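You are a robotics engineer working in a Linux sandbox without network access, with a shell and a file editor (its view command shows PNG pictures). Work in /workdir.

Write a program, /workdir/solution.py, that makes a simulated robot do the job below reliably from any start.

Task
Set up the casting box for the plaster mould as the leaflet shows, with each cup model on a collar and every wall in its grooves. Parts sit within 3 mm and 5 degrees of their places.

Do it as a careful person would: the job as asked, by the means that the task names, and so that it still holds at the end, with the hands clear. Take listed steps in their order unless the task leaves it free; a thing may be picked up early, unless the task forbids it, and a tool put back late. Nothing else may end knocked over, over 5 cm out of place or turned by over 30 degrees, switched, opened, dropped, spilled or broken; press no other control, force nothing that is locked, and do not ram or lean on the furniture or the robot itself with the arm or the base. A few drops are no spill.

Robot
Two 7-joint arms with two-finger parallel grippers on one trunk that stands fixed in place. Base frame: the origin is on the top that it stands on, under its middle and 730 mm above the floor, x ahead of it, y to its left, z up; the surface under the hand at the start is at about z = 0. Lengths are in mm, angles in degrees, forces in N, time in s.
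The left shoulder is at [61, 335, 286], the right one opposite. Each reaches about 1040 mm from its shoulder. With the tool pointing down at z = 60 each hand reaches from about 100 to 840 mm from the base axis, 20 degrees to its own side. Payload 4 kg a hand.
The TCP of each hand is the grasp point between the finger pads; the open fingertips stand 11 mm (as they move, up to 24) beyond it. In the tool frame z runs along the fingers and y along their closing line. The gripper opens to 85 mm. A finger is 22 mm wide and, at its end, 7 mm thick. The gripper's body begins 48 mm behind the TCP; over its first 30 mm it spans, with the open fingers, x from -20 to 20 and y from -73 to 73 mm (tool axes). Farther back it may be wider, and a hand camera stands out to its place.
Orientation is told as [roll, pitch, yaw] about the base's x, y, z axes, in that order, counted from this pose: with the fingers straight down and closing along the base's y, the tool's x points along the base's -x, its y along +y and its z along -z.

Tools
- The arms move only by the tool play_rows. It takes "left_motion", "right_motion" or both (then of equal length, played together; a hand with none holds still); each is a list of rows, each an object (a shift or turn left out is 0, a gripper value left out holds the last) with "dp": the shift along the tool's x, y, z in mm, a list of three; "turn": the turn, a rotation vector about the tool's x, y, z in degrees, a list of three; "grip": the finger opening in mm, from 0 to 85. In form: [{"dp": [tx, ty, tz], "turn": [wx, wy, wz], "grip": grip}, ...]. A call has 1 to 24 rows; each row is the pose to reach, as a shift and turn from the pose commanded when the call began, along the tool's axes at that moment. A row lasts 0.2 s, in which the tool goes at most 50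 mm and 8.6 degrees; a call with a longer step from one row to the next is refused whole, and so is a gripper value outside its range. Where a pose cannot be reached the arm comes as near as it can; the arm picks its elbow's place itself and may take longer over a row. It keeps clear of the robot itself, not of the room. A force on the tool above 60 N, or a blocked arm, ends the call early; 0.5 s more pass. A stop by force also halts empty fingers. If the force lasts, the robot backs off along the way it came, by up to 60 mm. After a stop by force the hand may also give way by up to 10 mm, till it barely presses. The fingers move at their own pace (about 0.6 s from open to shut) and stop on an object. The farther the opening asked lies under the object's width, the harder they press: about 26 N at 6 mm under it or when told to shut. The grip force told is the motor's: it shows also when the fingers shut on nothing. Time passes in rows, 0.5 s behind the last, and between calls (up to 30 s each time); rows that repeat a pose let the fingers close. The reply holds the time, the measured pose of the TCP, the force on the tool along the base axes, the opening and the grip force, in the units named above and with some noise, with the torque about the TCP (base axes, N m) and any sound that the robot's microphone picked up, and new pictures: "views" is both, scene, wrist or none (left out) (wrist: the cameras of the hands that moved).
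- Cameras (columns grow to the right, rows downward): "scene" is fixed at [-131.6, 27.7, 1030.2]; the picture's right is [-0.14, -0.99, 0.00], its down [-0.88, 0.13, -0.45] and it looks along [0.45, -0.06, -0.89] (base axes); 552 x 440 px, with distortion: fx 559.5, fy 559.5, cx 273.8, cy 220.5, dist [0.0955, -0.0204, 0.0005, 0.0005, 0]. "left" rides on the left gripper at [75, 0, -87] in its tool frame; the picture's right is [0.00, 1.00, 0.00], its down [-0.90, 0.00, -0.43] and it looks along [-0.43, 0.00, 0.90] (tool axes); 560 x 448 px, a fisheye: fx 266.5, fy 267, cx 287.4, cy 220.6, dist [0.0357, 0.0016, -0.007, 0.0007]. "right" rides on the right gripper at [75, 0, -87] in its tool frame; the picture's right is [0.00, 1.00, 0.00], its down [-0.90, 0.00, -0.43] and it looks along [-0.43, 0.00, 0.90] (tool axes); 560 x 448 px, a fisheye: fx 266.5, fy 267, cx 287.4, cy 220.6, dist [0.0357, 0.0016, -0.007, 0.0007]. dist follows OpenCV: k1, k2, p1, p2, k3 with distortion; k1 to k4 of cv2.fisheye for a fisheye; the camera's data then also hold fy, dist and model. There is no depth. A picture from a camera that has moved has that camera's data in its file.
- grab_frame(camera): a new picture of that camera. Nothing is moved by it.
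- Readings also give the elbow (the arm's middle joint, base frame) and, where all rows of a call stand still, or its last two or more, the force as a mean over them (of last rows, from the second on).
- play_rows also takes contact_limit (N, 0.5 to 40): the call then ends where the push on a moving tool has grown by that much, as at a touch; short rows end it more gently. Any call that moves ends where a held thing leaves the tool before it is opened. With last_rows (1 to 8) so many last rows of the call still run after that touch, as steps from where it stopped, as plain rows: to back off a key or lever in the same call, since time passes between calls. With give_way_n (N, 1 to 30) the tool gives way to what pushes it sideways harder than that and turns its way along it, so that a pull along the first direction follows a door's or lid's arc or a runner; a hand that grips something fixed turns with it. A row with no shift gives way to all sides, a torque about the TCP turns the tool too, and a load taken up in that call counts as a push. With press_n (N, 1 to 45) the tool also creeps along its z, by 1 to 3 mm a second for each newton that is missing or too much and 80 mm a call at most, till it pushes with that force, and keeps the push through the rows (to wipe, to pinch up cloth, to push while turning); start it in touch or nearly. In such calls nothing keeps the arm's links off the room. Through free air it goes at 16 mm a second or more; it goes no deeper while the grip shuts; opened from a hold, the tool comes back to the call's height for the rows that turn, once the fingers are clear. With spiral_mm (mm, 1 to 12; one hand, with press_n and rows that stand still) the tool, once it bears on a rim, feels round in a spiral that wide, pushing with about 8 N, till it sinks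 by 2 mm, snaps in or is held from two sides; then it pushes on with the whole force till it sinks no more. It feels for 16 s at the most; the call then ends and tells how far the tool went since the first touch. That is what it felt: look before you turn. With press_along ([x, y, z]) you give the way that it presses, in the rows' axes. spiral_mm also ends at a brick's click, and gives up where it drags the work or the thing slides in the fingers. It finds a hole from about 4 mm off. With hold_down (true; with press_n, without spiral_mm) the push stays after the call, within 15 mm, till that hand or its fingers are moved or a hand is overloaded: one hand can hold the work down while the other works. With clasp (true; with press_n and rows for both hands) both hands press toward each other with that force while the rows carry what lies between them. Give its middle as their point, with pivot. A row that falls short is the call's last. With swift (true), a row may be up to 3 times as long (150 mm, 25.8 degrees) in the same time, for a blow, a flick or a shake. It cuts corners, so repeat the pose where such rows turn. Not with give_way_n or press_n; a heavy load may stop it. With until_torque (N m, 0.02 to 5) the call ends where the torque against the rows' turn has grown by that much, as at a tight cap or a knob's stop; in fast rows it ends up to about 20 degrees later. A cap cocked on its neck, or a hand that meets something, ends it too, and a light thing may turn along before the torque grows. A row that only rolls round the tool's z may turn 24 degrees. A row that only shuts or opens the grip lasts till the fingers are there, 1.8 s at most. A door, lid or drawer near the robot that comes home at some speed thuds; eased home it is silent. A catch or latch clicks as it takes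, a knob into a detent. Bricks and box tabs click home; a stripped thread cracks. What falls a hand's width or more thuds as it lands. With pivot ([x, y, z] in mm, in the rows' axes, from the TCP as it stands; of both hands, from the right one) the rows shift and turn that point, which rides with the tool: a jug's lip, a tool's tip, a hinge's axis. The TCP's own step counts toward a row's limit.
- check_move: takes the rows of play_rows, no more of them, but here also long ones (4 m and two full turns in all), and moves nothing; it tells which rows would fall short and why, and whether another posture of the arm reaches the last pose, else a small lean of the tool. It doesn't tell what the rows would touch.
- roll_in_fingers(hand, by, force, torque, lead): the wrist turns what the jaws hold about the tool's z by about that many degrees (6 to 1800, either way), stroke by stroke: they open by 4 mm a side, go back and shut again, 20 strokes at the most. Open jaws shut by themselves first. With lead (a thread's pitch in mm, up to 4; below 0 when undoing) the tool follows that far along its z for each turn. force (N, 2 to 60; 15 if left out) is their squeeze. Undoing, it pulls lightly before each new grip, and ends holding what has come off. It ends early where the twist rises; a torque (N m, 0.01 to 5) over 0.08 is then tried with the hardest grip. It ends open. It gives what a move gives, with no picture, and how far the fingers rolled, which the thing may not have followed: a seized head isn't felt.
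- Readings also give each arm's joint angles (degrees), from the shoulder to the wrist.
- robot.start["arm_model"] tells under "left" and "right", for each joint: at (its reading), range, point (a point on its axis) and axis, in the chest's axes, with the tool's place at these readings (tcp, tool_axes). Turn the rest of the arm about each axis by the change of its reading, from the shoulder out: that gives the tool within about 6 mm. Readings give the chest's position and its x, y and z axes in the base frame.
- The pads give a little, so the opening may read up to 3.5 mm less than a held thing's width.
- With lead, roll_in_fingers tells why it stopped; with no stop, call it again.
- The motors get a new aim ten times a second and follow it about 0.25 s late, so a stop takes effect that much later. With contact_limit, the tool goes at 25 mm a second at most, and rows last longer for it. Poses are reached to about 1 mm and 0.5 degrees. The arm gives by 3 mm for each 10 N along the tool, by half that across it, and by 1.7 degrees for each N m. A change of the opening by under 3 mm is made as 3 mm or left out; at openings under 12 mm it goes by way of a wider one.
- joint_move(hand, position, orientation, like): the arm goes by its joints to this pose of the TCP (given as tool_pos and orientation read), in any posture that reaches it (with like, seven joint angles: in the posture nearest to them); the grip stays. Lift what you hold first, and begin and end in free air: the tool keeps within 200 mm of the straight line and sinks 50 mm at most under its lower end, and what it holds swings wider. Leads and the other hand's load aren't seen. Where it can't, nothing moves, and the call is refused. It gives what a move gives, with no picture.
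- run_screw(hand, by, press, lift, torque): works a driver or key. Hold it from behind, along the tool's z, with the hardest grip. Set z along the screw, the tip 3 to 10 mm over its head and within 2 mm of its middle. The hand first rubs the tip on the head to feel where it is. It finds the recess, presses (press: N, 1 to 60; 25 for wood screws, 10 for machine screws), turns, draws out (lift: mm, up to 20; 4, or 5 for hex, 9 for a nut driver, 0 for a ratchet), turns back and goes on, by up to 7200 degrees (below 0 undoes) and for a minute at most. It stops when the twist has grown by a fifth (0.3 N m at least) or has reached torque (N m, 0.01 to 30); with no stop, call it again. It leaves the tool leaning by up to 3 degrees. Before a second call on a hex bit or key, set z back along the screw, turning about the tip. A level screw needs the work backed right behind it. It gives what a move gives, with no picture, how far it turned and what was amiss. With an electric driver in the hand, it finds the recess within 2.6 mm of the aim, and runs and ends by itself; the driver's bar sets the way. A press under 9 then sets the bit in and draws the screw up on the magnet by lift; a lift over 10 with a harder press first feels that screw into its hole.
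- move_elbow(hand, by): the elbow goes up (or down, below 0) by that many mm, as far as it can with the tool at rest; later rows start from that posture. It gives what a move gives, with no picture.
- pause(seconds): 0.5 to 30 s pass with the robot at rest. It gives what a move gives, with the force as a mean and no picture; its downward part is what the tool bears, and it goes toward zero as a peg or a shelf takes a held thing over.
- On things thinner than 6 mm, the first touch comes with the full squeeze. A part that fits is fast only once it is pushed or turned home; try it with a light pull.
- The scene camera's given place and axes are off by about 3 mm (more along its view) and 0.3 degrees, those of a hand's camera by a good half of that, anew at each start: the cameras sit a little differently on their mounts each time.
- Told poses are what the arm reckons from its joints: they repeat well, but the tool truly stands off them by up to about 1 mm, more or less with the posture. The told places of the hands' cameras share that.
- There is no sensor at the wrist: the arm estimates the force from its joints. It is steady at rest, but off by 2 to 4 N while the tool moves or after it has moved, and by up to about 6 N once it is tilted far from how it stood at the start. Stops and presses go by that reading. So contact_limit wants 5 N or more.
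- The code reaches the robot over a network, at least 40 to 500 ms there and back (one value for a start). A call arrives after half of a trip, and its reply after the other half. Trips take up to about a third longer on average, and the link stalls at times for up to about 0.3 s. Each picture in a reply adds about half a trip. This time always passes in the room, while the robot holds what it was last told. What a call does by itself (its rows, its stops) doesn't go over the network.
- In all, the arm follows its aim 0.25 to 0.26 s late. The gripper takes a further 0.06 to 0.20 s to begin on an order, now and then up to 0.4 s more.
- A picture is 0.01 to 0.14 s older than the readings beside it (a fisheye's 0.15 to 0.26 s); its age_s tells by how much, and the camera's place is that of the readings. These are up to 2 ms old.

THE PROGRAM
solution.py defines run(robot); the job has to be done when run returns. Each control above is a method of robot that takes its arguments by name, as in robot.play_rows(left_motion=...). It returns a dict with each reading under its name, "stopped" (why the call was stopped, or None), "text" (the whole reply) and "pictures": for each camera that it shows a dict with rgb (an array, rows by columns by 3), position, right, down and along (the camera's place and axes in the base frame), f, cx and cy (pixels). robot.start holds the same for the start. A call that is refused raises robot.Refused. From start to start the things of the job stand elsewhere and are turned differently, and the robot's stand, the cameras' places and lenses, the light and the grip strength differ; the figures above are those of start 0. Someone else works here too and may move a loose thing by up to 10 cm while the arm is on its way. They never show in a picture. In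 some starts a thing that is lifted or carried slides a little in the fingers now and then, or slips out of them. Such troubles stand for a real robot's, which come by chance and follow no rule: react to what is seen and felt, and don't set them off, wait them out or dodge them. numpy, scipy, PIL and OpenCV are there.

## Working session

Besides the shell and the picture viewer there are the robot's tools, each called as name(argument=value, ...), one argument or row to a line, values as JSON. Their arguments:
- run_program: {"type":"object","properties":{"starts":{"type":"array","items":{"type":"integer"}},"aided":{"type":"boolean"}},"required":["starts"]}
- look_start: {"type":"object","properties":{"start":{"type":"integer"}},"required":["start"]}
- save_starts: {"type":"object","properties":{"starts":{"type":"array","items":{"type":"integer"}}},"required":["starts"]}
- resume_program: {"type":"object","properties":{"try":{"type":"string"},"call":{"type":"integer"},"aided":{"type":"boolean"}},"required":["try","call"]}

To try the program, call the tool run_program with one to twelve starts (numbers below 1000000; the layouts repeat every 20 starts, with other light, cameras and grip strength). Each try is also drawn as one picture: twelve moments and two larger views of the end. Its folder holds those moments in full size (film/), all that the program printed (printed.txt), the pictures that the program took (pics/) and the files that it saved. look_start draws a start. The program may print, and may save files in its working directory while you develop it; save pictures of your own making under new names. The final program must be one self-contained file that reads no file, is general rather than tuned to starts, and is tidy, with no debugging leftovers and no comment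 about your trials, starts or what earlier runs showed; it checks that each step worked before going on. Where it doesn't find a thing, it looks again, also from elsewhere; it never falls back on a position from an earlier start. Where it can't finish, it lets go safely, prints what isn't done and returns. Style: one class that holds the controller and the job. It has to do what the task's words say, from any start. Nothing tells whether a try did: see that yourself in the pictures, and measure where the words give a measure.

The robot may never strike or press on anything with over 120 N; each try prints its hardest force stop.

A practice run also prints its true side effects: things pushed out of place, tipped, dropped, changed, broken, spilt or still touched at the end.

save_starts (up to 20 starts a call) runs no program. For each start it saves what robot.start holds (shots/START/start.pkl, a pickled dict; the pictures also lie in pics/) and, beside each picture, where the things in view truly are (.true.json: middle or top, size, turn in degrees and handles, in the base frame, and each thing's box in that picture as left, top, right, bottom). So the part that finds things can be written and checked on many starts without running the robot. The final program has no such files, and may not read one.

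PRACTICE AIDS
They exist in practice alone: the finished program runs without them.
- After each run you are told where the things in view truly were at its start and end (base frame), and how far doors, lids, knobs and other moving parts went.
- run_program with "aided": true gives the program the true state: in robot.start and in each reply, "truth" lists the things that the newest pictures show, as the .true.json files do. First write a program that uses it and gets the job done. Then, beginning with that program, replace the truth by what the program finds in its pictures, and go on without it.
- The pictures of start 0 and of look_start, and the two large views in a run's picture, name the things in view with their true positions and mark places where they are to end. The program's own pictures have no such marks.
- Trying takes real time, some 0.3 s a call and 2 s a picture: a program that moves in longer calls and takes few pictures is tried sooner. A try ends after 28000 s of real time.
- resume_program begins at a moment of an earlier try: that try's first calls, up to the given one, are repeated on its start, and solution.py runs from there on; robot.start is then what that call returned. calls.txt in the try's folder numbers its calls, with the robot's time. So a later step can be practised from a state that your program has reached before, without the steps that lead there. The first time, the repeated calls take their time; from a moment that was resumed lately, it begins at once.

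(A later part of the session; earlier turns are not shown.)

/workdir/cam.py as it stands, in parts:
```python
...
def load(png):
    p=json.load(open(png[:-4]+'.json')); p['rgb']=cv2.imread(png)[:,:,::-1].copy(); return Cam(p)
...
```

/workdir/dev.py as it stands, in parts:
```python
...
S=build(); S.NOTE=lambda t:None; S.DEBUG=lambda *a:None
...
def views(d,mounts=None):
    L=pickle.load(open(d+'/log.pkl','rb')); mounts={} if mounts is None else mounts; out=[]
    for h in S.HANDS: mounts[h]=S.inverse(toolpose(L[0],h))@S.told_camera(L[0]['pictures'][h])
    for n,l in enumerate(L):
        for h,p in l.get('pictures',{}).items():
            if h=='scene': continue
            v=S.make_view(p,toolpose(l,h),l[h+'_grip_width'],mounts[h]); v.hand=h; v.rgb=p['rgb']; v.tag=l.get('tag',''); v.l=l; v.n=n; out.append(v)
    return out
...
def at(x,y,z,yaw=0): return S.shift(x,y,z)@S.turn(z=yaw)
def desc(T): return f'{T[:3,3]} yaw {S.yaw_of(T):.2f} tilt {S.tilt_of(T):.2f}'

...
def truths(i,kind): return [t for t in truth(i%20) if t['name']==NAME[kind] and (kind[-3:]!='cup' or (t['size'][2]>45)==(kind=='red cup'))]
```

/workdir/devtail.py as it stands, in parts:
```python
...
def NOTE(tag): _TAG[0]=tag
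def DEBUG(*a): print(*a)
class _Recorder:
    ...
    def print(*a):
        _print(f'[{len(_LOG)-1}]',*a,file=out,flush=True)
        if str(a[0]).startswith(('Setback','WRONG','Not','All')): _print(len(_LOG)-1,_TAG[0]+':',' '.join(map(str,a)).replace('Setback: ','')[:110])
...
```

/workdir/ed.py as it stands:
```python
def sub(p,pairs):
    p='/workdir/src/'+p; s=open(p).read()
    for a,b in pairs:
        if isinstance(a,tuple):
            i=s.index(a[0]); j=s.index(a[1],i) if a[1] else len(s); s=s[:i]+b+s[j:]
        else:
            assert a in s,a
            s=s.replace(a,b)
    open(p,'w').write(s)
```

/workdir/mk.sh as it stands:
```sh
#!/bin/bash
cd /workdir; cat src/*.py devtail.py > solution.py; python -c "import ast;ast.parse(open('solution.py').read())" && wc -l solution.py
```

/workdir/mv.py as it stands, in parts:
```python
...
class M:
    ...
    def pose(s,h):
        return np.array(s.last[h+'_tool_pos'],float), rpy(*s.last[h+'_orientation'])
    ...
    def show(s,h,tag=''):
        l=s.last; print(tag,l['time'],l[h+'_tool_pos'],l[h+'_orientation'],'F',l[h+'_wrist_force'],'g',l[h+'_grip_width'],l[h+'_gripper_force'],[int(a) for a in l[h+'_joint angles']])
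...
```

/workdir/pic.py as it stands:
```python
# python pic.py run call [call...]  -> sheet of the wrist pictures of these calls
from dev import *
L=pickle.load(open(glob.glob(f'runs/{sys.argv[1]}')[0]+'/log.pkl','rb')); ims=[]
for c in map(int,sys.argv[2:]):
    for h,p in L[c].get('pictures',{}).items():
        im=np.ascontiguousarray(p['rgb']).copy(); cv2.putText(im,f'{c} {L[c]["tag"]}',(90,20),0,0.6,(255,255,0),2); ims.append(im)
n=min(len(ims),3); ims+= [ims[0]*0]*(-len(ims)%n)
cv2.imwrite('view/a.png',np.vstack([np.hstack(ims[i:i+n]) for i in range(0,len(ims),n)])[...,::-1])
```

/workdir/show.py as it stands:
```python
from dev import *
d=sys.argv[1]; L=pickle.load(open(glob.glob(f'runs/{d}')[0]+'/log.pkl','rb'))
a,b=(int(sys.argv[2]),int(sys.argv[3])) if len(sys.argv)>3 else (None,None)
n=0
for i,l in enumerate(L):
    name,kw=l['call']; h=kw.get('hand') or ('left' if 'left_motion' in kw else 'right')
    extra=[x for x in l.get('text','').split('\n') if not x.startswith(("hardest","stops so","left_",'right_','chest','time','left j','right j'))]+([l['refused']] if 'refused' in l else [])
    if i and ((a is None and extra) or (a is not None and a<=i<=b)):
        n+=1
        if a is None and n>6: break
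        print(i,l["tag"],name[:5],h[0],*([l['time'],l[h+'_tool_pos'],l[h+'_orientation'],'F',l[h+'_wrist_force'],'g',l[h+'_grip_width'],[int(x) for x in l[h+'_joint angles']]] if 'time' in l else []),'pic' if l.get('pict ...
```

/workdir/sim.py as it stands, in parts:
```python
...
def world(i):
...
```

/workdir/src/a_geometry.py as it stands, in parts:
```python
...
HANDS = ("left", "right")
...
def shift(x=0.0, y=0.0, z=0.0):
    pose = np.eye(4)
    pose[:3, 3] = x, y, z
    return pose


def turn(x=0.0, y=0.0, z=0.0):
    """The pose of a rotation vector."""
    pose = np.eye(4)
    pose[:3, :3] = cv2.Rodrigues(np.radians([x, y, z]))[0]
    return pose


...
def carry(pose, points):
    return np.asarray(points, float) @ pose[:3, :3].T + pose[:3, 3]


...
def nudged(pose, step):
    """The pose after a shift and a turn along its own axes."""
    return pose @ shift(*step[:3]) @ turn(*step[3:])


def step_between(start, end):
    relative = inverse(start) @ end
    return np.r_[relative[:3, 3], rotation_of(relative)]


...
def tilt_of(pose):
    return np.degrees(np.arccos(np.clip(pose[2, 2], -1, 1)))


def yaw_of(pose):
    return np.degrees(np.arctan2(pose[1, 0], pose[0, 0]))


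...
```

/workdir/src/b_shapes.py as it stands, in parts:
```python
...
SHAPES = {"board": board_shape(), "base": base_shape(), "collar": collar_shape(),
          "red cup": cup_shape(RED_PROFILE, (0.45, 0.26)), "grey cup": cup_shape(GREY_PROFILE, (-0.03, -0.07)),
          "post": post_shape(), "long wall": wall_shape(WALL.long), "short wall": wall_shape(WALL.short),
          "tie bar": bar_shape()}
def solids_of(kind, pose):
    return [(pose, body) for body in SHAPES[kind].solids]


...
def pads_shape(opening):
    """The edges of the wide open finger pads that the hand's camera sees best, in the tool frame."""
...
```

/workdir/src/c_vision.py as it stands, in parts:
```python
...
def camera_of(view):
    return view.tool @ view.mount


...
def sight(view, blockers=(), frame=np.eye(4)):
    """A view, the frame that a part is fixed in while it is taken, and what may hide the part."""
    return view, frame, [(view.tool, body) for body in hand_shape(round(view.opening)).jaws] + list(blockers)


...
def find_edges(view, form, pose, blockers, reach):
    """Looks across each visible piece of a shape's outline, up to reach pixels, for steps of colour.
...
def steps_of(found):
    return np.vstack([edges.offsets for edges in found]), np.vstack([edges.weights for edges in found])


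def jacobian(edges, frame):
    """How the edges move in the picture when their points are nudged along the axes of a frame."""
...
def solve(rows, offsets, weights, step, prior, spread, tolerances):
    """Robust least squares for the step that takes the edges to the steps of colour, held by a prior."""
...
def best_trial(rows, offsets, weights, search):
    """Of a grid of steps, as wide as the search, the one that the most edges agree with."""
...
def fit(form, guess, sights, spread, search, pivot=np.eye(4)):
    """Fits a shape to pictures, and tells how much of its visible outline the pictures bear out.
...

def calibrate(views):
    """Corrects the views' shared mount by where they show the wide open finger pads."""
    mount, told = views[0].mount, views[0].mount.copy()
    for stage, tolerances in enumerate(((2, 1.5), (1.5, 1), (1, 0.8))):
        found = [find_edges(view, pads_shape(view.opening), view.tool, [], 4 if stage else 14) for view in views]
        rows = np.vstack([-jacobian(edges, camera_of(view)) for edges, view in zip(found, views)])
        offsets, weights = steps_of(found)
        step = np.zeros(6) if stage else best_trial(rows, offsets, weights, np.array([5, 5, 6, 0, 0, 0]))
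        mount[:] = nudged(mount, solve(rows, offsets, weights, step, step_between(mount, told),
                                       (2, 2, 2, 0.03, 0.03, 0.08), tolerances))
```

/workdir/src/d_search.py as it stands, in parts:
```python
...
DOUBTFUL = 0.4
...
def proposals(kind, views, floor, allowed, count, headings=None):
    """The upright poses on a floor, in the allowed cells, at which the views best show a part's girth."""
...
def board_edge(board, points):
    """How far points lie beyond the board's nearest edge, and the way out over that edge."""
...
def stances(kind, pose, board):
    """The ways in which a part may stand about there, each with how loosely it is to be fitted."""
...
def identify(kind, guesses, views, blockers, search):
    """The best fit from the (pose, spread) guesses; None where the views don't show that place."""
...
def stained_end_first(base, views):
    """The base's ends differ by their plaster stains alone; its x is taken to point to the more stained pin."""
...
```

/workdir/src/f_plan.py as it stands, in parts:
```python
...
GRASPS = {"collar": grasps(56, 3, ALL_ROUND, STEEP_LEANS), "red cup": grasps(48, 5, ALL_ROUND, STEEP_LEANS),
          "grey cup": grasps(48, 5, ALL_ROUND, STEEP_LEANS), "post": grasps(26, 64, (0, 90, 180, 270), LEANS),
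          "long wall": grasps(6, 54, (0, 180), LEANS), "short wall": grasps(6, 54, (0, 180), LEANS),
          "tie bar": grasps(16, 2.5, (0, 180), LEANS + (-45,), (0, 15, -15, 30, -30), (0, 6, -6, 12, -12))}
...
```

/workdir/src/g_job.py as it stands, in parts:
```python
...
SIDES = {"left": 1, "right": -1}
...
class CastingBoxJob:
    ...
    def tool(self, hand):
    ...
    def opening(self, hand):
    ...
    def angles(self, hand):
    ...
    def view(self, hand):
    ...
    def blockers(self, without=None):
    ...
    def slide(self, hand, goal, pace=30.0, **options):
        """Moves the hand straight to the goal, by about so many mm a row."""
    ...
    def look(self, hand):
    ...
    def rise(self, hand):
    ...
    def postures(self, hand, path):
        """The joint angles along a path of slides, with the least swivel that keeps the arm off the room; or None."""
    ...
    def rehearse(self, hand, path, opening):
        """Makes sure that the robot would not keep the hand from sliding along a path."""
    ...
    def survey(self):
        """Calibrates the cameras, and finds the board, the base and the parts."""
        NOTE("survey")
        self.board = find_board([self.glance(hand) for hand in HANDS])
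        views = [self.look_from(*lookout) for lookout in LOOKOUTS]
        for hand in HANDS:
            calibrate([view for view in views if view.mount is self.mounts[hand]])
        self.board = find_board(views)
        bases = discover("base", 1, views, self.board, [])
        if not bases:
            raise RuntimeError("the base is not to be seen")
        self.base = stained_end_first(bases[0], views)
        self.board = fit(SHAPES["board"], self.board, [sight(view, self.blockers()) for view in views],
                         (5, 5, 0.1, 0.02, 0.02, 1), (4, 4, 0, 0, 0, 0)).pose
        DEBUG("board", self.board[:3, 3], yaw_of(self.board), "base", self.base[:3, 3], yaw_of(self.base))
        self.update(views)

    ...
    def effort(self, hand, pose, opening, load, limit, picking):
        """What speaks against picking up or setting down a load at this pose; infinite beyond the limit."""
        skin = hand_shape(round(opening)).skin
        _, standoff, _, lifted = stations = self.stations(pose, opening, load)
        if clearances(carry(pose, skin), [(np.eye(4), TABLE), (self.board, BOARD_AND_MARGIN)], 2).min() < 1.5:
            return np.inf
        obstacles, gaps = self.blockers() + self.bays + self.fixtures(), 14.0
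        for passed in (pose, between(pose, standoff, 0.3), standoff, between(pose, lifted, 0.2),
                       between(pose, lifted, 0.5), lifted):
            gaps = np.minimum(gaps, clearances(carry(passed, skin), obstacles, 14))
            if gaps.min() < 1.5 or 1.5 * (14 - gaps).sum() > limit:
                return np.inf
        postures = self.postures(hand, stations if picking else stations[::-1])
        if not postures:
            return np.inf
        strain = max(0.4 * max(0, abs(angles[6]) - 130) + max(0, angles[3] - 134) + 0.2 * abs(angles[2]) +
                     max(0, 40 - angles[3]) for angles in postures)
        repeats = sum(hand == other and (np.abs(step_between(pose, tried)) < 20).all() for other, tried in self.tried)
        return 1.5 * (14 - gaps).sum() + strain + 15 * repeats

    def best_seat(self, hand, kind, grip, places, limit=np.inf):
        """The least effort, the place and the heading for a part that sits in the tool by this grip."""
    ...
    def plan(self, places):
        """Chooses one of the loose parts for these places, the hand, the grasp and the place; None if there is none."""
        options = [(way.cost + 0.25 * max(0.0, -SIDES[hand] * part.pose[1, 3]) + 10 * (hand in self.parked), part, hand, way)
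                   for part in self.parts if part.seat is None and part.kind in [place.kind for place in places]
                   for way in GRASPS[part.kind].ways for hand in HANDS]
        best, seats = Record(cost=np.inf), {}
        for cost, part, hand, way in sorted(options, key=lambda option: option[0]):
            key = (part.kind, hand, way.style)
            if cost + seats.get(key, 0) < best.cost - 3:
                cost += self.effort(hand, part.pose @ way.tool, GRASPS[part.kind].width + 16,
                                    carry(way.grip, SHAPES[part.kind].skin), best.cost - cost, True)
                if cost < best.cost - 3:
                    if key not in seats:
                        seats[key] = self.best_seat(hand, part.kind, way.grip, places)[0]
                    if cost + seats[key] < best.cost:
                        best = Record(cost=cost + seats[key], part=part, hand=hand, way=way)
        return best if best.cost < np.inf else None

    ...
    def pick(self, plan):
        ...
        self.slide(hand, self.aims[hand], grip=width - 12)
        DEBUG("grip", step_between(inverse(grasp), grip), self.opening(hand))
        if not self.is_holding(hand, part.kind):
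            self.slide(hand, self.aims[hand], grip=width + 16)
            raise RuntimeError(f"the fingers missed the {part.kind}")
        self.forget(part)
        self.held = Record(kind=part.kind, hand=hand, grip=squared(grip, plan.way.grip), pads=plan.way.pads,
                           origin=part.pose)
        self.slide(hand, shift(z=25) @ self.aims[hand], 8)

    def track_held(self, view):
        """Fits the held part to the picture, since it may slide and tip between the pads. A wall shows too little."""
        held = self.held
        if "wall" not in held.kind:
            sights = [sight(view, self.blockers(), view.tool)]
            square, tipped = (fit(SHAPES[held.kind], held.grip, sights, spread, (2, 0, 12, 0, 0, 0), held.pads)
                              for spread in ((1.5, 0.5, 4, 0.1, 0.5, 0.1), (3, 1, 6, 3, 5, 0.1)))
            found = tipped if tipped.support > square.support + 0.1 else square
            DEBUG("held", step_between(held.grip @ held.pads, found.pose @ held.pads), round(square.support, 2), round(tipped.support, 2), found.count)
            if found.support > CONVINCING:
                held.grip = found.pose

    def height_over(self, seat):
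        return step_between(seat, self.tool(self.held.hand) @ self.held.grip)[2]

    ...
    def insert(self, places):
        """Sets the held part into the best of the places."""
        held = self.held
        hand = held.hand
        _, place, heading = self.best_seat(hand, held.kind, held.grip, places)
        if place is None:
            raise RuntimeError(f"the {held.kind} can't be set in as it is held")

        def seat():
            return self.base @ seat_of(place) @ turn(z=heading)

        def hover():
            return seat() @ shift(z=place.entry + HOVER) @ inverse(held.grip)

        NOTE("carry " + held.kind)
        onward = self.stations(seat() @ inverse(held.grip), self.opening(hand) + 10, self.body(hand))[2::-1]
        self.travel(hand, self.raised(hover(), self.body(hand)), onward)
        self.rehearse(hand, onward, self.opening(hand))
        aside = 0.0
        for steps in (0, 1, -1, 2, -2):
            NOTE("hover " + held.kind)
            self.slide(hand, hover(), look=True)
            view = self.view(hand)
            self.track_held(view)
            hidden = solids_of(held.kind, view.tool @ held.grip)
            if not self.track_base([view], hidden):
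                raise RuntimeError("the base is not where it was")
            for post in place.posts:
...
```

```bash
cd /workdir && cat > t7.py <<'E'
from sim import *
J=world(15)
for p in J.parts:
    if p.kind=='red cup': cup=p; print(desc(p.pose))
cols=[p for p in J.parts if p.kind=='collar']; g=[p for p in J.parts if p.kind=='grey cup']
J.base=J.base@S.turn(z=int(sys.argv[1]))
for part,pl in zip(cols+g,J.steps[0]+J.steps[1][1:]):
    if part.kind=='grey cup' and len(sys.argv)>2: continue
    part.seat=pl.seat; part.pose=J.base@pl.seat; pl.part=part
for hand in S.HANDS:
    res=[]
    for way in S.GRASPS['red cup'].ways:
        e=J.effort(hand,cup.pose@way.tool,64,S.carry(way.grip,S.SHAPES['red cup'].skin),np.inf,True)
        if e<np.inf: res.append((way.style[0],round(e),way))
    by={}
    for lean,e,way in res:
        if lean not in by or e<by[lean][0]: by[lean]=(e,way)
    for lean,(e,way) in by.items():
        T=cup.pose@way.tool
        print(hand,lean,e,'n',sum(r[0]==lean for r in res),'world tilt',round(180-S.tilt_of(T)),T[:3,2].round(2),'seat',J.best_seat(hand,'red cup',way.grip,[J.steps[1][0]])[::2],J.postures(hand,[T])[0].round())
E
python t7.py 0 & python t7.py 0 1 > /tmp/o2; wait; cat /tmp/o2; grep -E "tie bar (left|right)" runs/022_start31/log.txt
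```

```text
[ 154.37 -326.      9.76] yaw 180.00 tilt 24.00
left -55 17 n 3 world tilt 32 [-0.49 -0.21 -0.85] seat (np.float64(15.829481240696992), 255) [ 67.  63.   0.  61. -37.  61. -59.]
left 65 16 n 2 world tilt 42 [-0.63 -0.23 -0.74] seat (np.float64(30.780708958978984), 315) [ 63.  68.   0.  57. -46.  69. 128.]
left 72 9 n 1 world tilt 49 [-0.71 -0.25 -0.66] seat (inf, None) [ 61.  72.   0.  53. -51.  74. 131.]
[ 154.37 -326.      9.76] yaw 180.00 tilt 24.00
left -55 17 n 3 world tilt 32 [-0.49 -0.21 -0.85] seat (np.float64(11.904319821446721), 225) [ 67.  63.   0.  61. -37.  61. -59.]
left 65 16 n 2 world tilt 42 [-0.63 -0.23 -0.74] seat (np.float64(30.780708958978984), 315) [ 63.  68.   0.  57. -46.  69. 128.]
left 72 9 n 1 world tilt 49 [-0.71 -0.25 -0.66] seat (inf, None) [ 61.  72.   0.  53. -51.  74. 131.]
[313] tie bar left [463.86 121.56  11.1 ] (-15, -15, 180) 15 cost 56 840.7
[331] tie bar right [464.14 -56.52  11.17] (0, 15, 0) 12 cost 93 879.0Traceback (most recent call last):
  File "/workdir/t7.py", line 20, in <module>
    print(hand,lean,e,'n',sum(r[0]==lean for r in res),'world tilt',round(180-S.tilt_of(T)),T[:3,2].round(2),'seat',J.best_seat(hand,'red cup',way.grip,[J.steps[1][0]])[::2],J.postures(hand,[T])[0].round())
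                                                                                                                                                                              ~~~~~~~~~~~~~~~~~~~~^^^
TypeError: 'NoneType' object is not subscriptable
Traceback (most recent call last):
  File "/workdir/t7.py", line 20, in <module>
    print(hand,lean,e,'n',sum(r[0]==lean for r in res),'world tilt',round(180-S.tilt_of(T)),T[:3,2].round(2),'seat',J.best_seat(hand,'red cup',way.grip,[J.steps[1][0]])[::2],J.postures(hand,[T])[0].round())
                                                                                                                                                                              ~~~~~~~~~~~~~~~~~~~~^^^
TypeError: 'NoneType' object is not subscriptable
```

```bash
cd /workdir && sed -i 's/J.postures(hand,\[T\])\[0\].round())/np.array(J.postures(hand,J.stations(T,64,S.carry(way.grip,S.SHAPES["red cup"].skin))))[[0,-6,-1]].round().tolist(), min(S.link_clearances(J.arms[hand],a,J.room()).min() for a in J.postures(hand,J.stations(T,64,S.carry(way.grip,S.SHAPES["red cup"].skin)))).round())/' t7.py && python t7.py 0; python show.py 018_start35 83 101 | cut -c1-200
```

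```text
[ 154.37 -326.      9.76] yaw 180.00 tilt 24.00
left -55 17 n 3 world tilt 32 [-0.49 -0.21 -0.85] seat (np.float64(15.829481240696992), 255) [[64.0, 53.0, 0.0, 55.0, -33.0, 76.0, -67.0], [67.0, 63.0, -2.0, 61.0, -36.0, 61.0, -60.0], [67.0, 53.0, 0.0, 54.0, -33.0, 76.0, -70.0]] 30.0
left 65 16 n 2 world tilt 42 [-0.63 -0.23 -0.74] seat (np.float64(30.780708958978984), 315) [[60.0, 58.0, 0.0, 51.0, -42.0, 82.0, 119.0], [63.0, 68.0, -1.0, 57.0, -44.0, 68.0, 127.0], [63.0, 56.0, -0.0, 52.0, -42.0, 80.0, 116.0]] 30.0
left 72 9 n 1 world tilt 49 [-0.71 -0.25 -0.66] seat (inf, None) [[57.0, 62.0, 0.0, 48.0, -47.0, 87.0, 122.0], [61.0, 72.0, -1.0, 53.0, -49.0, 74.0, 131.0], [61.0, 60.0, -1.0, 51.0, -48.0, 84.0, 120.0]] 30.0
right -55 50 n 1 world tilt 36 [-0.41  0.41 -0.81] seat (np.float64(12.04600447802257), 315) [[-77.0, 28.0, -60.0, 129.0, 7.0, 69.0, -15.0], [-58.0, 50.0, -39.0, 142.0, 27.0, 35.0, -30.0], [-83.0, 24.0, -66.0, 133.0, 4.0, 68.0, -14.0]] 30.0
right 65 67 n 2 world tilt 45 [-0.55  0.45 -0.71] seat (np.float64(40.67396464939748), 285) [[-59.0, 31.0, -40.0, 123.0, 3.0, 75.0, 171.0], [-50.0, 53.0, -29.0, 134.0, 15.0, 43.0, 163.0], [-62.0, 27.0, -44.0, 129.0, 1.0, 72.0, 171.0]] 29.0
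right -65 25 n 2 world tilt 42 [-0.63  0.23 -0.74] seat (np.float64(32.217168433180994), 270) [[-56.0, 39.0, -60.0, 122.0, 14.0, 77.0, -29.0], [-45.0, 57.0, -44.0, 134.0, 32.0, 50.0, -40.0], [-60.0, 35.0, -64.0, 128.0, 11.0, 75.0, -29.0]] 22.0
right 72 50 n 1 world tilt 52 [-0.63  0.48 -0.62] seat (inf, None) [[-57.0, 39.0, -40.0, 118.0, 4.0, 80.0, 167.0], [-50.0, 59.0, -30.0, 128.0, 16.0, 51.0, 162.0], [-59.0, 35.0, -43.0, 127.0, 3.0, 76.0, 167.0]] 30.0
83 approach red cup play_ r 258.8 [207.0, 32.4, 163.6] [-0.1, 0.3, 145.8] F [-1.0, -0.2, 0.2] g 84.7 [69, 21, 1, 109, 0, 49, -101]  
84 approach red cup joint r 262.3 [195.9, -188.8, 190.3] [24.7, -9.9, -174.8] F [-1.2, 0.3, -1.9] g 84.7 [57, 14, 0, 121, 8, 69, -55]  
85 approach red cup joint r 265.2 [167.6, -283.7, 183.0] [20.2, -35.8, -149.7] F [-2.3, 0.0, -1.1] g 84.7 [47, 18, 0, 129, 10, 72, -17]  
86 approach red cup play_ r 266.5 [167.5, -283.8, 183.0] [20.3, -35.7, -149.8] F [-2.3, -0.1, -1.1] g 84.7 [47, 18, 0, 129, 10, 71, -18] pic 
87 approach red cup play_ r 268.6 [166.8, -283.7, 80.2] [20.3, -35.8, -149.8] F [-2.4, -0.5, -0.5] g 63.9 [47, 36, 0, 134, 12, 49, -22] pic 
88 approach red cup play_ r 270.1 [168.5, -286.1, 77.4] [20.9, -36.5, -150.6] F [-2.8, -1.3, 0.1] g 63.9 [47, 37, 0, 133, 12, 49, -22]  
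89 approach red cup play_ r 273.3 [150.5, -317.9, 36.9] [20.9, -36.5, -150.5] F [-1.5, -1.0, -2.0] g 63.9 [47, 45, 2, 140, 16, 35, -25] pic 
90 grip red cup play_ r 274.9 [150.7, -317.7, 36.9] [20.9, -36.4, -150.5] F [-1.6, -0.7, -2.1] g 47.9 [47, 45, 2, 140, 16, 35, -25]  
91 grip red cup play_ r 276.5 [151.4, -318.4, 61.5] [20.9, -36.4, -150.5] F [-2.6, -0.4, -4.5] g 47.9 [47, 39, 1, 140, 15, 40, -24]  
92 carry red cup play_ r 278.3 [151.4, -318.4, 150.8] [20.8, -36.3, -150.5] F [-2.8, 0.4, -1.0] g 36.0 [45, 21, 0, 137, 12, 61, -19]  stopped in row 4 (right hand): the held thing left the tool; the c
93 recover play_ r 279.8 [159.8, -301.0, 173.7] [20.9, -36.3, -150.4] F [-2.9, -1.0, -1.3] g 36.0 [46, 19, 0, 132, 11, 68, -18]  
94 search play_ r 280.9 [159.9, -301.2, 182.6] [20.9, -36.4, -150.5] F [-2.1, -1.9, -1.2] g 36.0 [46, 17, 0, 132, 10, 70, -17]  
95 search play_ r 282.3 [160.6, -300.3, 182.4] [20.9, -36.4, -150.5] F [-2.0, -1.4, -1.2] g 85.3 [46, 17, 0, 131, 10, 71, -17]  
96 search joint r 284.6 [185.8, -308.0, 179.6] [26.1, -18.7, 165.7] F [-1.9, 0.6, -1.9] g 85.3 [29, 12, 1, 131, 8, 67, -42]  
97 search joint r 288.1 [269.8, -318.2, 179.9] [-0.1, 0.0, 89.9] F [0.3, -1.1, -1.8] g 85.3 [1, -2, -1, 136, 0, 46, -92]  
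98 search play_ r 289.3 [269.8, -318.3, 180.2] [-0.1, 0.0, 90.0] F [0.4, -0.9, -1.6] g 85.3 [1, -2, -1, 136, 0, 46, -92] pic 
99 search joint r 299.6 [269.5, -318.3, 179.9] [0.2, -0.1, -90.3] F [-2.3, 1.2, -1.0] g 85.3 [8, -2, 5, 136, 0, 46, 86]  
100 search play_ r 300.8 [269.5, -318.2, 179.9] [0.2, -0.1, -90.3] F [-2.3, 1.1, -0.8] g 85.3 [8, -2, 5, 136, 0, 46, 86] pic 
101 approach red cup joint r 308.4 [211.2, -331.8, 173.7] [-19.5, -13.4, -120.3] F [1.2, 0.4, -0.1] g 85.3 [16, 10, 18, 130, -1, 63, 60]  
```

```bash
cd /workdir && python pic.py 022_start31 181 187 162 && grep -h -B1 -E "slipped" runs/*/log.txt | grep -E "slipped" | sort | uniq -c | sort -rn | head -30; cat > t8.py <<'E'
from dev import *
import os
for d in sorted(glob.glob('runs/0*_start*')):
    if int(d[5:8])<int(sys.argv[1]) or not os.path.exists(d+'/log.pkl'): continue
    L=pickle.load(open(d+'/log.pkl','rb'))
    z0=None
    for i,l in enumerate(L):
        if 'time' not in l or i==0: continue
        name,kw=l['call']; h=kw.get('hand') or ('left' if 'left_motion' in kw else 'right')
        if l['tag'].startswith('grip') and not L[i-1]['tag'].startswith('grip'): z0=l[h+'_tool_pos']; t0=l['time']; i0=i
        if l['stopped'] and 'left the tool' in l['stopped']: print(d[5:],i,l['tag'],name,i-i0,(np.array(l[h+'_tool_pos'])-z0).round(),round(l['time']-t0,1),l['stopped'][:20],l.get('sound'),[x for x in l['text'].split('\n') if 'hud' in x or 'heard' in x])
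E
python t8.py 8
```

```text
      1 [92] Setback: the red cup has slipped out of the fingers.
      1 [51] SETBACK the collar has slipped out of the fingers
      1 [347] SETBACK the tie bar has slipped out of the fingers
      1 [291] Setback: the tie bar has slipped out of the fingers.
      1 [273] SETBACK the short wall has slipped out of the fingers
      1 [248] SETBACK the tie bar has slipped out of the fingers
      1 [238] SETBACK the short wall has slipped out of the fingers
      1 RuntimeError: the grey cup has slipped out of the fingers
      1     raise RuntimeError(f"the {self.held.kind} has slipped out of the fingers")Traceback (most recent call last):
  File "/workdir/t8.py", line 9, in <module>
    name,kw=l['call']; h=kw.get('hand') or ('left' if 'left_motion' in kw else 'right')
            ~^^^^^^^^
KeyError: 'call'
```

View /workdir/view/a.png

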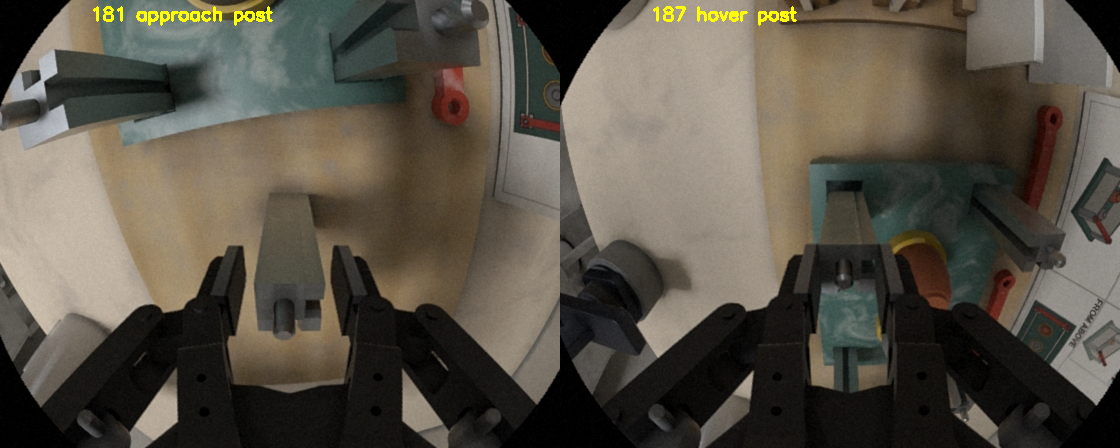

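```bash
cd /workdir && sed -i "s/if 'time' not in l or i==0: continue/if 'time' not in l or i==0 or 'call' not in l: continue/" t8.py && python t8.py 8; python - <<'E'
import glob,re
import numpy as np
for f in sorted(glob.glob('/workdir/runs/0*/log.txt')):
    for line in open(f):
        m=re.match(r'\[(\d+)\] held \[([^\]]*)\](.*)',line)
        if m:
            v=np.array(m.group(2).split(),float)
            if np.abs(v[:3]).max()>2.5: print(f[14:26],m.group(1),v,m.group(3))
E
```

```text
014_start14 248 grip tie bar play_rows 1 [ 0.  0. 25.] 1.4 stopped in row 4 (le None []
015_start21 238 carry short wall play_rows 2 [-0.  0. 84.] 2.4 stopped in row 3 (le None []
015_start26 273 carry short wall play_rows 2 [  0.  -0. 122.] 2.9 stopped in row 4 (le None []
015_start3 51 carry collar play_rows 2 [  1.   0. 140.] 3.4 stopped in row 4 (ri None []
015_start31 347 grip tie bar play_rows 1 [-0. -0. 25.] 1.7 stopped in row 4 (ri None []
018_start31 291 grip tie bar play_rows 1 [ 0. -0. 26.] 1.6 stopped in row 4 (ri None []
018_start35 92 carry red cup play_rows 2 [  1.  -1. 114.] 3.4 stopped in row 4 (ri None []
018_start31/ 93 [ 0.97 -0.05 -4.93 -0.01  0.28  0.  ]  0.83 0.83 108
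022_start31/ 80 [ 0.39 -0.   -4.74 -0.01  0.15  0.  ]  0.8 0.81 90
```

```bash
cd /workdir && cat > t9.py <<'E'
from dev import *
V=views('runs/022_start31')
for h in S.HANDS: S.calibrate([v for v in V if v.hand==h and v.tag=='survey' and v.n>2])
for v in V:
    if v.tag=='hover post':
        for way in S.GRASPS['post'].ways:
            lean=15 if abs(180-S.tilt_of(v.tool)-15)<3 else 0
        res=[]
        for d in (0,14,28):
            best=None
            for way in S.GRASPS['post'].ways:
                if S.tilt_of(v.tool@way.grip)<3:
                    f=S.fit(S.SHAPES['post'],way.grip@S.shift(z=-d),[S.sight(v,[],v.tool)],(1.5,0.5,4,0.1,0.5,0.1),(2,0,12,0,0,0),way.pads)
                    if best is None or f.support>best[0]: best=(f.support,f.count,S.step_between(way.grip,f.pose)[:3])
            res.append(best)
        print(v.n,[(round(a,2),b,c) for a,b,c in res])
# the missed post
VV=[v for v in V if v.tag=='survey' and v.n>2]
board=at(359.74,14.59,-0.33,89.88)
for p in S.proposals('post',VV,12,S.board_edge(board,S.GRID)[0]<15,8):
    f=S.identify('post',S.stances('post',p,board),VV,[],6); print(desc(p),f and (round(f.support,2),f.count,f.pose[:3,3]))
E
python t9.py
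```

```text
Traceback (most recent call last):
  File "/workdir/t9.py", line 2, in <module>
    V=views('runs/022_start31')
  File "/workdir/dev.py", line 16, in views
    v=S.make_view(p,toolpose(l,h),l[h+'_grip_width'],mounts[h]); v.hand=h; v.rgb=p['rgb']; v.tag=l.get('tag',''); v.l=l; v.n=n; out.append(v)
                    ~~~~~~~~^^^^^
  File "/workdir/dev.py", line 9, in toolpose
    T=np.eye(4); T[:3,:3]=S.Rotation.from_euler('xyz',l[h+'_orientation'],degrees=True).as_matrix(); T=T@S.TOOL_DOWN; T[:3,3]=l[h+'_tool_pos']; return T
                                                      ~^^^^^^^^^^^^^^^^^^
KeyError: 'left_orientation'
```

```bash
cd /workdir && sed -i "s/            if h=='scene': continue/            if h=='scene' or h+'_orientation' not in l: continue/" dev.py && python t9.py
```

```text
126 [(np.float64(0.89), 117, array([ 1.36, -0.06, -0.88])), (np.float64(0.89), 117, array([ 1.42, -0.06, -1.03])), (np.float64(0.54), 135, array([  0.1 ,   1.44, -32.43]))]
146 [(np.float64(0.83), 117, array([-0.05,  0.38, -1.16])), (np.float64(0.83), 117, array([-0.05,  0.45, -1.35])), (np.float64(0.52), 131, array([  1.05,   0.09, -23.75]))]
164 [(np.float64(0.76), 139, array([-0.34, -0.07, -1.09])), (np.float64(0.76), 139, array([-0.35, -0.07, -1.26])), (np.float64(0.57), 133, array([ -0.22,  -0.45, -23.05]))]
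187 [(np.float64(0.46), 142, array([-0.88,  1.39,  2.22])), (np.float64(0.57), 139, array([ -1.61,   0.25, -22.34])), (np.float64(0.58), 133, array([ -0.07,   0.05, -27.67]))]
218 [(np.float64(0.85), 124, array([ 0.01, -0.46, -0.66])), (np.float64(0.85), 124, array([ 0.01, -0.51, -0.79])), (np.float64(0.55), 131, array([  1.23,  -0.01, -22.45]))]
[ 434. -264.   12.] yaw 10.31 tilt 0.00 (np.float64(0.58), 396, array([ 433.5 , -262.75,   11.88]))
[392. 352.  12.] yaw 0.00 tilt 0.00 (np.float64(0.31), 394, array([390.6 , 354.97,  11.79]))
[ 348. -180.   12.] yaw 82.51 tilt 0.00 (np.float64(0.5), 576, array([ 349.34, -180.93,   11.47]))
[424. 226.  12.] yaw 0.00 tilt 0.00 (np.float64(0.34), 570, array([424.92, 226.22,  11.97]))
[ 348. -264.   12.] yaw 82.51 tilt 0.00 (np.float64(0.57), 678, array([ 348.88, -262.67,   11.08]))
[362. 226.  12.] yaw 0.00 tilt 0.00 (np.float64(0.31), 731, array([364.93, 226.08,  11.63]))
[ 434. -180.   12.] yaw 0.00 tilt 0.00 (np.float64(0.55), 504, array([ 433.77, -181.22,   11.58]))
[392. 328.  12.] yaw 0.00 tilt 0.00 (np.float64(0.37), 339, array([390.47, 327.98,  12.11]))
```

```bash
cd /workdir && cat > t10.py <<'E'
from dev import *
d=sys.argv[1]; i=int(d.split('start')[1])
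V=views('runs/'+d)
VV=[v for v in V if v.tag=='survey' and v.n>2]
told={h:[v for v in VV if v.hand==h][0].mount.copy() for h in S.HANDS}
for h in S.HANDS:
    S.calibrate([v for v in VV if v.hand==h]); print(h,S.step_between(told[h],[v for v in VV if v.hand==h][0].mount))
items=[('post',at(*t['centre'][:2],12,t['yaw'])) for t in truths(i,'post')]+[('base',at(*t['centre'][:2],12,t['yaw'])) for t in truths(i,'base')]+[('tie bar',at(*t['centre'][:2],12,t['yaw'])) for t in truths(i,'tie bar')]
for v in VV:
    out=[]
    for k,P in items:
        f=S.identify(k,[(p,(4,4,0.1,0.1,0.1,0.5)) for p,_ in S.stances(k,P,None)],[v],[s for kk,PP in items if PP is not P for s in S.solids_of(kk,PP)],4)
        if f and f.support>0.6 and f.count>80: out.append(f'{k[:2]}{P[:2,3].round().astype(int)}{(f.pose-P)[:2,3].round(1)}')
    print(v.hand,v.tool[:3,3].round(),round(S.yaw_of(v.tool@S.TOOL_DOWN)),*out)
E
python t10.py 022_start31; python t10.py 022_start35
```

```text
left [ 0.87 -0.74 -1.4  -0.    0.    0.06]
right [ 0.38  1.17  3.73 -0.    0.01  0.11]
left [280.  20. 200.] 90 ba[341  12][ 0.2 -0.4] ti[465 125][-0.1 -0.3] ti[465 -55][-0.1 -0.2]
left [320. 250. 200.] 90 ti[465 125][-0.  -0.5]
left [320. 380. 200.] -90 ba[341  12][-0.5  1.3]
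left [300. 130. 200.] -90 ba[341  12][-0.3  0.4] ti[465 125][-0.1  0.3]
right [280.  40. 200.] -90 po[ 350 -180][-2.3  5.3] ba[341  12][-1.9  2.2] ti[465 125][-1.9  2. ] ti[465 -55][-2.8  2.4]
right [ 300. -170.  200.] -90 po[ 350 -180][-1.5  2.3] po[ 350 -265][-1.8  3.4] po[ 435 -180][-2.2  2.5] ti[465 -55][-1.6  2.4]
right [ 300. -380.  200.] -90 po[ 350 -265][-1.1  2.1] po[ 435 -265][-1.4  2.1]
right [ 300. -380.  200.] 90 po[ 350 -265][-0.6 -2.4] ba[341  12][-0.6 -4. ]
right [ 300. -100.  200.] 90 po[ 350 -180][-1.1 -0.9] po[ 435 -180][-1.6 -1.1] po[ 435 -265][-1.3 -1. ] ba[341  12][-0.9 -2.6] ti[465 -55][-1.6 -1.6]
left [ 0.74  0.82 -3.56  0.    0.    0.09]
right [ 2.51  1.36 -1.08 -0.    0.   -0.02]
left [280.  20. 200.] 90 po[ 300 -130][ 0.1 -0. ] po[ 385 -130][-0.6 -0.1] ba[220  72][ 0.6 -1.1] ti[415 175][ 0.3 -1.5] ti[415  -5][-0.1 -0.9]
left [320. 250. 200.] 90 ba[220  72][ 0.5 -0.3] ti[415 175][ 0.1 -0.4]
left [320. 380. 200.] -90 ba[220  72][0.  2.7]
left [300. 130. 200.] -90 ba[220  72][0.4 1.1] ti[415 175][0.1 0.7] ti[415  -5][0.  1.2]
right [280.  40. 200.] -90 po[ 300 -130][-1.3  2.5] po[ 385 -130][-2.   2.7] ba[220  72][-0.9  0.5] ti[415 175][-1.3  0.7] ti[415  -5][-1.6  0.7]
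right [ 300. -170.  200.] -90 po[ 300 -130][-0.5  0.7] po[ 300 -215][-0.6  1.3] po[ 385 -130][-1.1  0.6] po[ 385 -215][-1.3  1.3] ti[415  -5][-0.9  0.5]
right [ 300. -380.  200.] -90 po[ 385 -215][-0.8  0.1]
right [ 300. -380.  200.] 90 po[ 300 -215][ 0.3 -2.9] po[ 385 -215][-0.4 -2.8]
right [ 300. -100.  200.] 90 po[ 300 -130][ 0.1 -1. ] po[ 300 -215][-0.2 -0.3] po[ 385 -130][-0.7 -1.1] po[ 385 -215][-0.7 -0.4] ba[220  72][ 0.9 -1.5] ti[415 175][ 0.4 -2.2] ti[415  -5][ 0.1 -1.4]
```

```bash
cd /workdir && cat > t11.py <<'E'
from dev import *
def calibrate2(views, told, base, tilt):
    mount=views[0].mount
    guess=base
    for stage, tolerances in enumerate(((3, 2), (1.5, 1), (1, 0.8))):
        pads = [S.find_edges(view, S.pads_shape(view.opening), view.tool, [], 4) for view in views]
        far = [S.find_edges(view, S.SHAPES["base"], base, S.sight(view)[2], 4 if stage else 7) for view in views]
        rows = np.vstack([np.hstack([-S.jacobian(e, S.camera_of(v)), w*S.jacobian(e, base)]) for w,found in enumerate((pads,far)) for e, v in zip(found, views)])
        offsets, weights = S.steps_of(pads+far)
        step=S.solve(rows, offsets, weights, np.zeros(12), np.r_[S.step_between(mount, told),S.step_between(base,guess)], (2, 2, 2, tilt,tilt,tilt,4,4,1,0.3,0.3,2), tolerances)
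        mount[:] = S.nudged(mount, step[:6]); base=S.nudged(base,step[6:])
    return base
for d in sys.argv[1:]:
  i=int(d.split('start')[1])
  V=views('runs/'+d)
  VV=[v for v in V if v.tag=='survey' and v.n>2]
  H={h:[v for v in VV if v.hand==h] for h in S.HANDS}
  told={h:H[h][0].mount.copy() for h in S.HANDS}
  items=[(k,at(*t['centre'][:2],12,t['yaw'])) for k in ('post','base','tie bar','grey cup') for t in truths(i,k)]
  def report(tag):
    out=[];sup=[]
    for k,P in items:
        f=S.identify(k,[(P@S.turn(z=y),(4,4,.3,.1,.1,3)) for y in ((0,90,180,270) if k=='post' else (0,))],VV,[s for kk,PP in items if PP is not P for s in S.solids_of(kk,PP)],4)
        sup.append(f.support); out.append((f.pose-P)[:3,3])
    print(d,tag,np.array(sup),'err',np.abs(out).mean(0),*[S.step_between(told[h],H[h][0].mount) for h in S.HANDS])
  for h in S.HANDS: S.calibrate(H[h])
  report('old')
  b=[P for k,P in items if k=='base'][0]
  for h in S.HANDS: calibrate2(H[h],told[h],b,0.1)
  report('new')
E
python t11.py 022_start31 022_start35 018_start31 & python t11.py $(cd runs; ls -d 015_start* | head -5) > /tmp/o2; wait; cat /tmp/o2
```

```text
022_start31 old [0.51 0.58 0.55 0.57 0.65 0.76 0.7  0.54] err [0.97 1.52 0.45] [ 0.87 -0.74 -1.4  -0.    0.    0.06] [ 0.38  1.17  3.73 -0.    0.01  0.11]
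022_start31 new [0.69 0.73 0.68 0.7  0.79 0.78 0.82 0.69] err [0.93 0.56 0.55] [ 0.68 -0.85 -1.35 -0.06  0.08  0.04] [ 0.05  0.21  4.16 -0.55  0.16  0.1 ]
022_start35 old [0.69 0.78 0.6  0.67 0.77 0.74 0.76 0.67] err [0.32 0.27 0.89] [ 0.74  0.82 -3.56  0.    0.    0.09] [ 2.51  1.36 -1.08 -0.    0.   -0.02]
022_start35 new [0.77 0.85 0.65 0.74 0.85 0.78 0.85 0.75] err [0.25 0.08 0.8 ] [ 0.62  0.41 -3.4  -0.21  0.05  0.07] [ 2.07  1.04 -0.97 -0.17  0.2  -0.05]
018_start31 old [0.5  0.54 0.53 0.55 0.64 0.76 0.68 0.53] err [0.93 1.54 0.51] [ 0.86 -0.75 -1.41 -0.    0.    0.06] [ 0.38  1.18  3.72 -0.    0.01  0.11]
018_start31 new [0.69 0.72 0.68 0.69 0.79 0.8  0.81 0.7 ] err [0.89 0.65 0.6 ] [ 0.58 -0.85 -1.32 -0.06  0.12  0.03] [-0.01  0.21  4.14 -0.54  0.18  0.08]
015_start21 old [0.73 0.75 0.68 0.74 0.78 0.71 0.74 0.69] err [0.99 0.8  0.72] [1.6  1.05 0.67 0.   0.01 0.09] [ 0.54  0.29  1.8   0.    0.   -0.03]
015_start21 new [0.73 0.75 0.68 0.74 0.78 0.75 0.72 0.68] err [1.   0.72 0.74] [ 0.95  0.96  0.67 -0.05  0.27 -0.02] [ 0.55  0.33  1.81  0.02 -0.   -0.02]
015_start26 old [0.77 0.82 0.63 0.68 0.84 0.8  0.82 0.62] err [0.14 0.16 0.94] [ 0.99 -0.22 -0.25  0.    0.    0.07] [ 0.75 -0.74  1.11  0.01 -0.01 -0.1 ]
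015_start26 new [0.76 0.82 0.63 0.68 0.85 0.8  0.83 0.61] err [0.15 0.17 0.91] [ 1.21 -0.37 -0.19 -0.07 -0.09  0.11] [ 0.81 -0.72  1.11  0.02 -0.04 -0.12]
015_start3 old [0.73 0.72 0.76 0.65 0.82 0.75 0.73 0.68] err [0.86 0.53 0.86] [-1.85  2.01 -1.1  -0.   -0.01 -0.11] [-0.42  1.21  1.77  0.01  0.01  0.05]
015_start3 new [0.75 0.75 0.77 0.67 0.83 0.76 0.75 0.69] err [0.89 0.46 0.73] [-2.02  1.87 -1.05 -0.07  0.07 -0.13] [-0.42  1.13  1.83 -0.04  0.04  0.14]
015_start31 old [0.5  0.55 0.52 0.55 0.67 0.74 0.69 0.5 ] err [0.91 1.5  0.47] [ 0.86 -0.74 -1.41 -0.    0.    0.06] [ 0.38  1.18  3.72 -0.    0.01  0.11]
015_start31 new [0.69 0.71 0.67 0.69 0.8  0.77 0.81 0.68] err [0.96 0.63 0.53] [ 0.8  -0.84 -1.31 -0.06  0.05  0.1 ] [ 0.08  0.29  4.1  -0.49  0.15  0.1 ]Traceback (most recent call last):
  File "/workdir/t11.py", line 18, in <module>
    told={h:H[h][0].mount.copy() for h in S.HANDS}
            ~~~~^^^
IndexError: list index out of range
```

```bash
cd /workdir && python - <<'E'
from ed import sub
sub('c_vision.py',[
(("def calibrate(views):",None),
'''def locate_camera(views):
    """Corrects the place of the views' shared mount by where they show the wide open finger pads."""
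    mount, told = views[0].mount, views[0].mount.copy()
    for stage, tolerances in enumerate(((2, 1.5), (1.5, 1), (1, 0.8))):
        found = [find_edges(view, pads_shape(view.opening), view.tool, [], 4 if stage else 14) for view in views]
        rows = np.vstack([-jacobian(edges, camera_of(view)) for edges, view in zip(found, views)])
        offsets, weights = steps_of(found)
        step = np.zeros(6) if stage else best_trial(rows, offsets, weights, np.array([5, 5, 6, 0, 0, 0]))
        mount[:] = nudged(mount, solve(rows, offsets, weights, step, step_between(mount, told),
                                       (2, 2, 2, 0.03, 0.03, 0.08), tolerances))


def aim_camera(views, guess):
    """Turns the views' shared mount until they agree on the pose of the base, with the pads kept where they show."""
    mount, before, base = views[0].mount, views[0].mount.copy(), guess
    for stage, tolerances in enumerate(((3, 2), (1.5, 1), (1, 0.8))):
        near = [find_edges(view, pads_shape(view.opening), view.tool, [], 4) for view in views]
        far = [find_edges(view, SHAPES["base"], base, sight(view)[2], 4 if stage else 7) for view in views]
        rows = np.vstack([np.hstack([-jacobian(edges, camera_of(view)), on_base * jacobian(edges, base)])
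                          for on_base, found in enumerate((near, far)) for edges, view in zip(found, views)])
        prior = np.r_[step_between(mount, before), step_between(base, guess)]
        step = solve(rows, *steps_of(near + far), np.zeros(12), prior,
                     (2, 2, 2, 0.12, 0.12, 0.12, 4, 4, 1, 0.3, 0.3, 2), tolerances)
        mount[:], base = nudged(mount, step[:6]), nudged(base, step[6:])
    for view in views:
        view.levels.clear()
''')])
sub('g_job.py',[
('''        for hand in HANDS:
            calibrate([view for view in views if view.mount is self.mounts[hand]])
''','''        by_camera = [[view for view in views if view.mount is self.mounts[hand]] for hand in HANDS]
        for own in by_camera:
            locate_camera(own)
'''),
('''        self.base = stained_end_first(bases[0], views)
''','''        for own in by_camera:
            aim_camera(own, bases[0])
        self.base = stained_end_first(bases[0], views)
'''),
("max(0, angles[3] - 134) + 0.2 * abs(angles[2])","2 * max(0, angles[3] - 134) + 0.4 * abs(angles[2])"),
("0.25 * max(0.0, -SIDES[hand] * part.pose[1, 3])","np.clip(-0.25 * SIDES[hand] * part.pose[1, 3], 0, 35)"),
('''        self.slide(hand, shift(z=25) @ self.aims[hand], 8)

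''','''        self.slide(hand, shift(z=25) @ self.aims[hand], 8)
        self.rise(hand)

'''),
(("    def track_held(self, view):","    def height_over"),
'''    def track_held(self, view):
        """Fits the held part to the picture, since it may slide and tip between the pads. A wall shows too little."""
        held, square, loose = self.held, (1.5, 0.5, 4, 0.1, 0.5, 0.1), (3, 1, 6, 3, 5, 0.1)
        if "wall" in held.kind:
            return
        sights, best = [sight(view, self.blockers(), view.tool)], Record(pose=held.grip, support=DOUBTFUL)
        for slid, spread in ((0, square), (0, loose), (20, square), (20, loose)):
            if best.support < 0.75:
                found = fit(SHAPES[held.kind], held.grip @ shift(z=-slid), sights, spread, (2, 0, 12, 0, 0, 0), held.pads)
                best = found if found.support > best.support + 0.1 else best
        DEBUG("held", step_between(held.grip @ held.pads, best.pose @ held.pads), round(best.support, 2))
        held.grip = best.pose

'''),
('''        _, place, heading = self.best_seat(hand, held.kind, held.grip, places)
''','''        NOTE("carry " + held.kind)
        self.track_held(self.look(hand))
        _, place, heading = self.best_seat(hand, held.kind, held.grip, places)
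'''),
('''        NOTE("carry " + held.kind)
        onward''','''        onward'''),
('''        self.rehearse(hand, onward, self.opening(hand))
''','''        self.rehearse(hand, onward, self.opening(hand))
        self.track_held(self.look(hand))
'''),
])
E
sed -i 's/S.calibrate(/S.locate_camera(/' t9.py t10.py t11.py; ./mk.sh; (python sim.py 0 3 6 11 & python sim.py 15 12 17 19; wait) | sort -n
```

```text
1576 solution.py
0 coR35/49 coR45/54 grR0/19 reR15/30 poR0/9 poR0/11 poR15/20 poR15/20 loL0/9 loL0/9 shL0/12 shL15/29 tiL0/18 tiR0/26 38
3 coR0/21 coR35/72 grR0/26 reR45/52 poR0/20 poR0/20 poR25/31 poR15/20 loL0/9 loL0/17 shL0/19 shL15/26 tiL0/18 tiR35/48 41
6 coR0/30 coR25/47 grR15/30 reL25/80 poR0/9 poR0/12 poR15/20 poR15/28 loL0/9 loL0/12 shL15/37 shL35/74 tiL0/18 tiR0/26 40
11 coR15/32 coR45/55 grR0/18 reR35/53 poR0/9 poR0/9 poR15/21 poR15/21 loL0/9 loL0/10 shL0/15 shL25/51 tiL15/51 tiR12/79 37
12 coR15/34 coR15/42 grR0/19 reR35/45 poR0/9 poR0/9 poR15/20 poR15/25 loL0/9 loL0/9 shL0/17 shL25/44 tiL25/38 tiR6/54 36
15 coR15/34 coR35/48 grR0/18 reL55/110 poR0/9 poR0/12 poR15/22 poR15/20 loL0/9 loL0/16 shL15/37 shL35/74 tiL0/18 tiL0/19 52
17 coR15/41 coR35/51 grR0/19 reR45/60 poR0/9 poR0/9 poR15/21 poR15/20 loL0/9 loL0/9 shL0/14 shL15/37 tiL0/18 tiR15/51 39
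19 coR15/35 coR35/53 grR0/28 reR25/51 poR0/9 poR0/9 poR15/20 poR15/22 loL0/9 loL0/10 shL0/15 shL25/43 tiL25/38 tiR19/79 34
```

```bash
cd /workdir && python - <<'E'
from ed import sub
sub('g_job.py',[("0.4 * abs(angles[2])","0.3 * abs(angles[2])"),
("((0, square), (0, loose), (20, square), (20, loose))","((0, square), (20, square), (-20, square), (0, loose))")])
E
./mk.sh
```

```text
1576 solution.py
```

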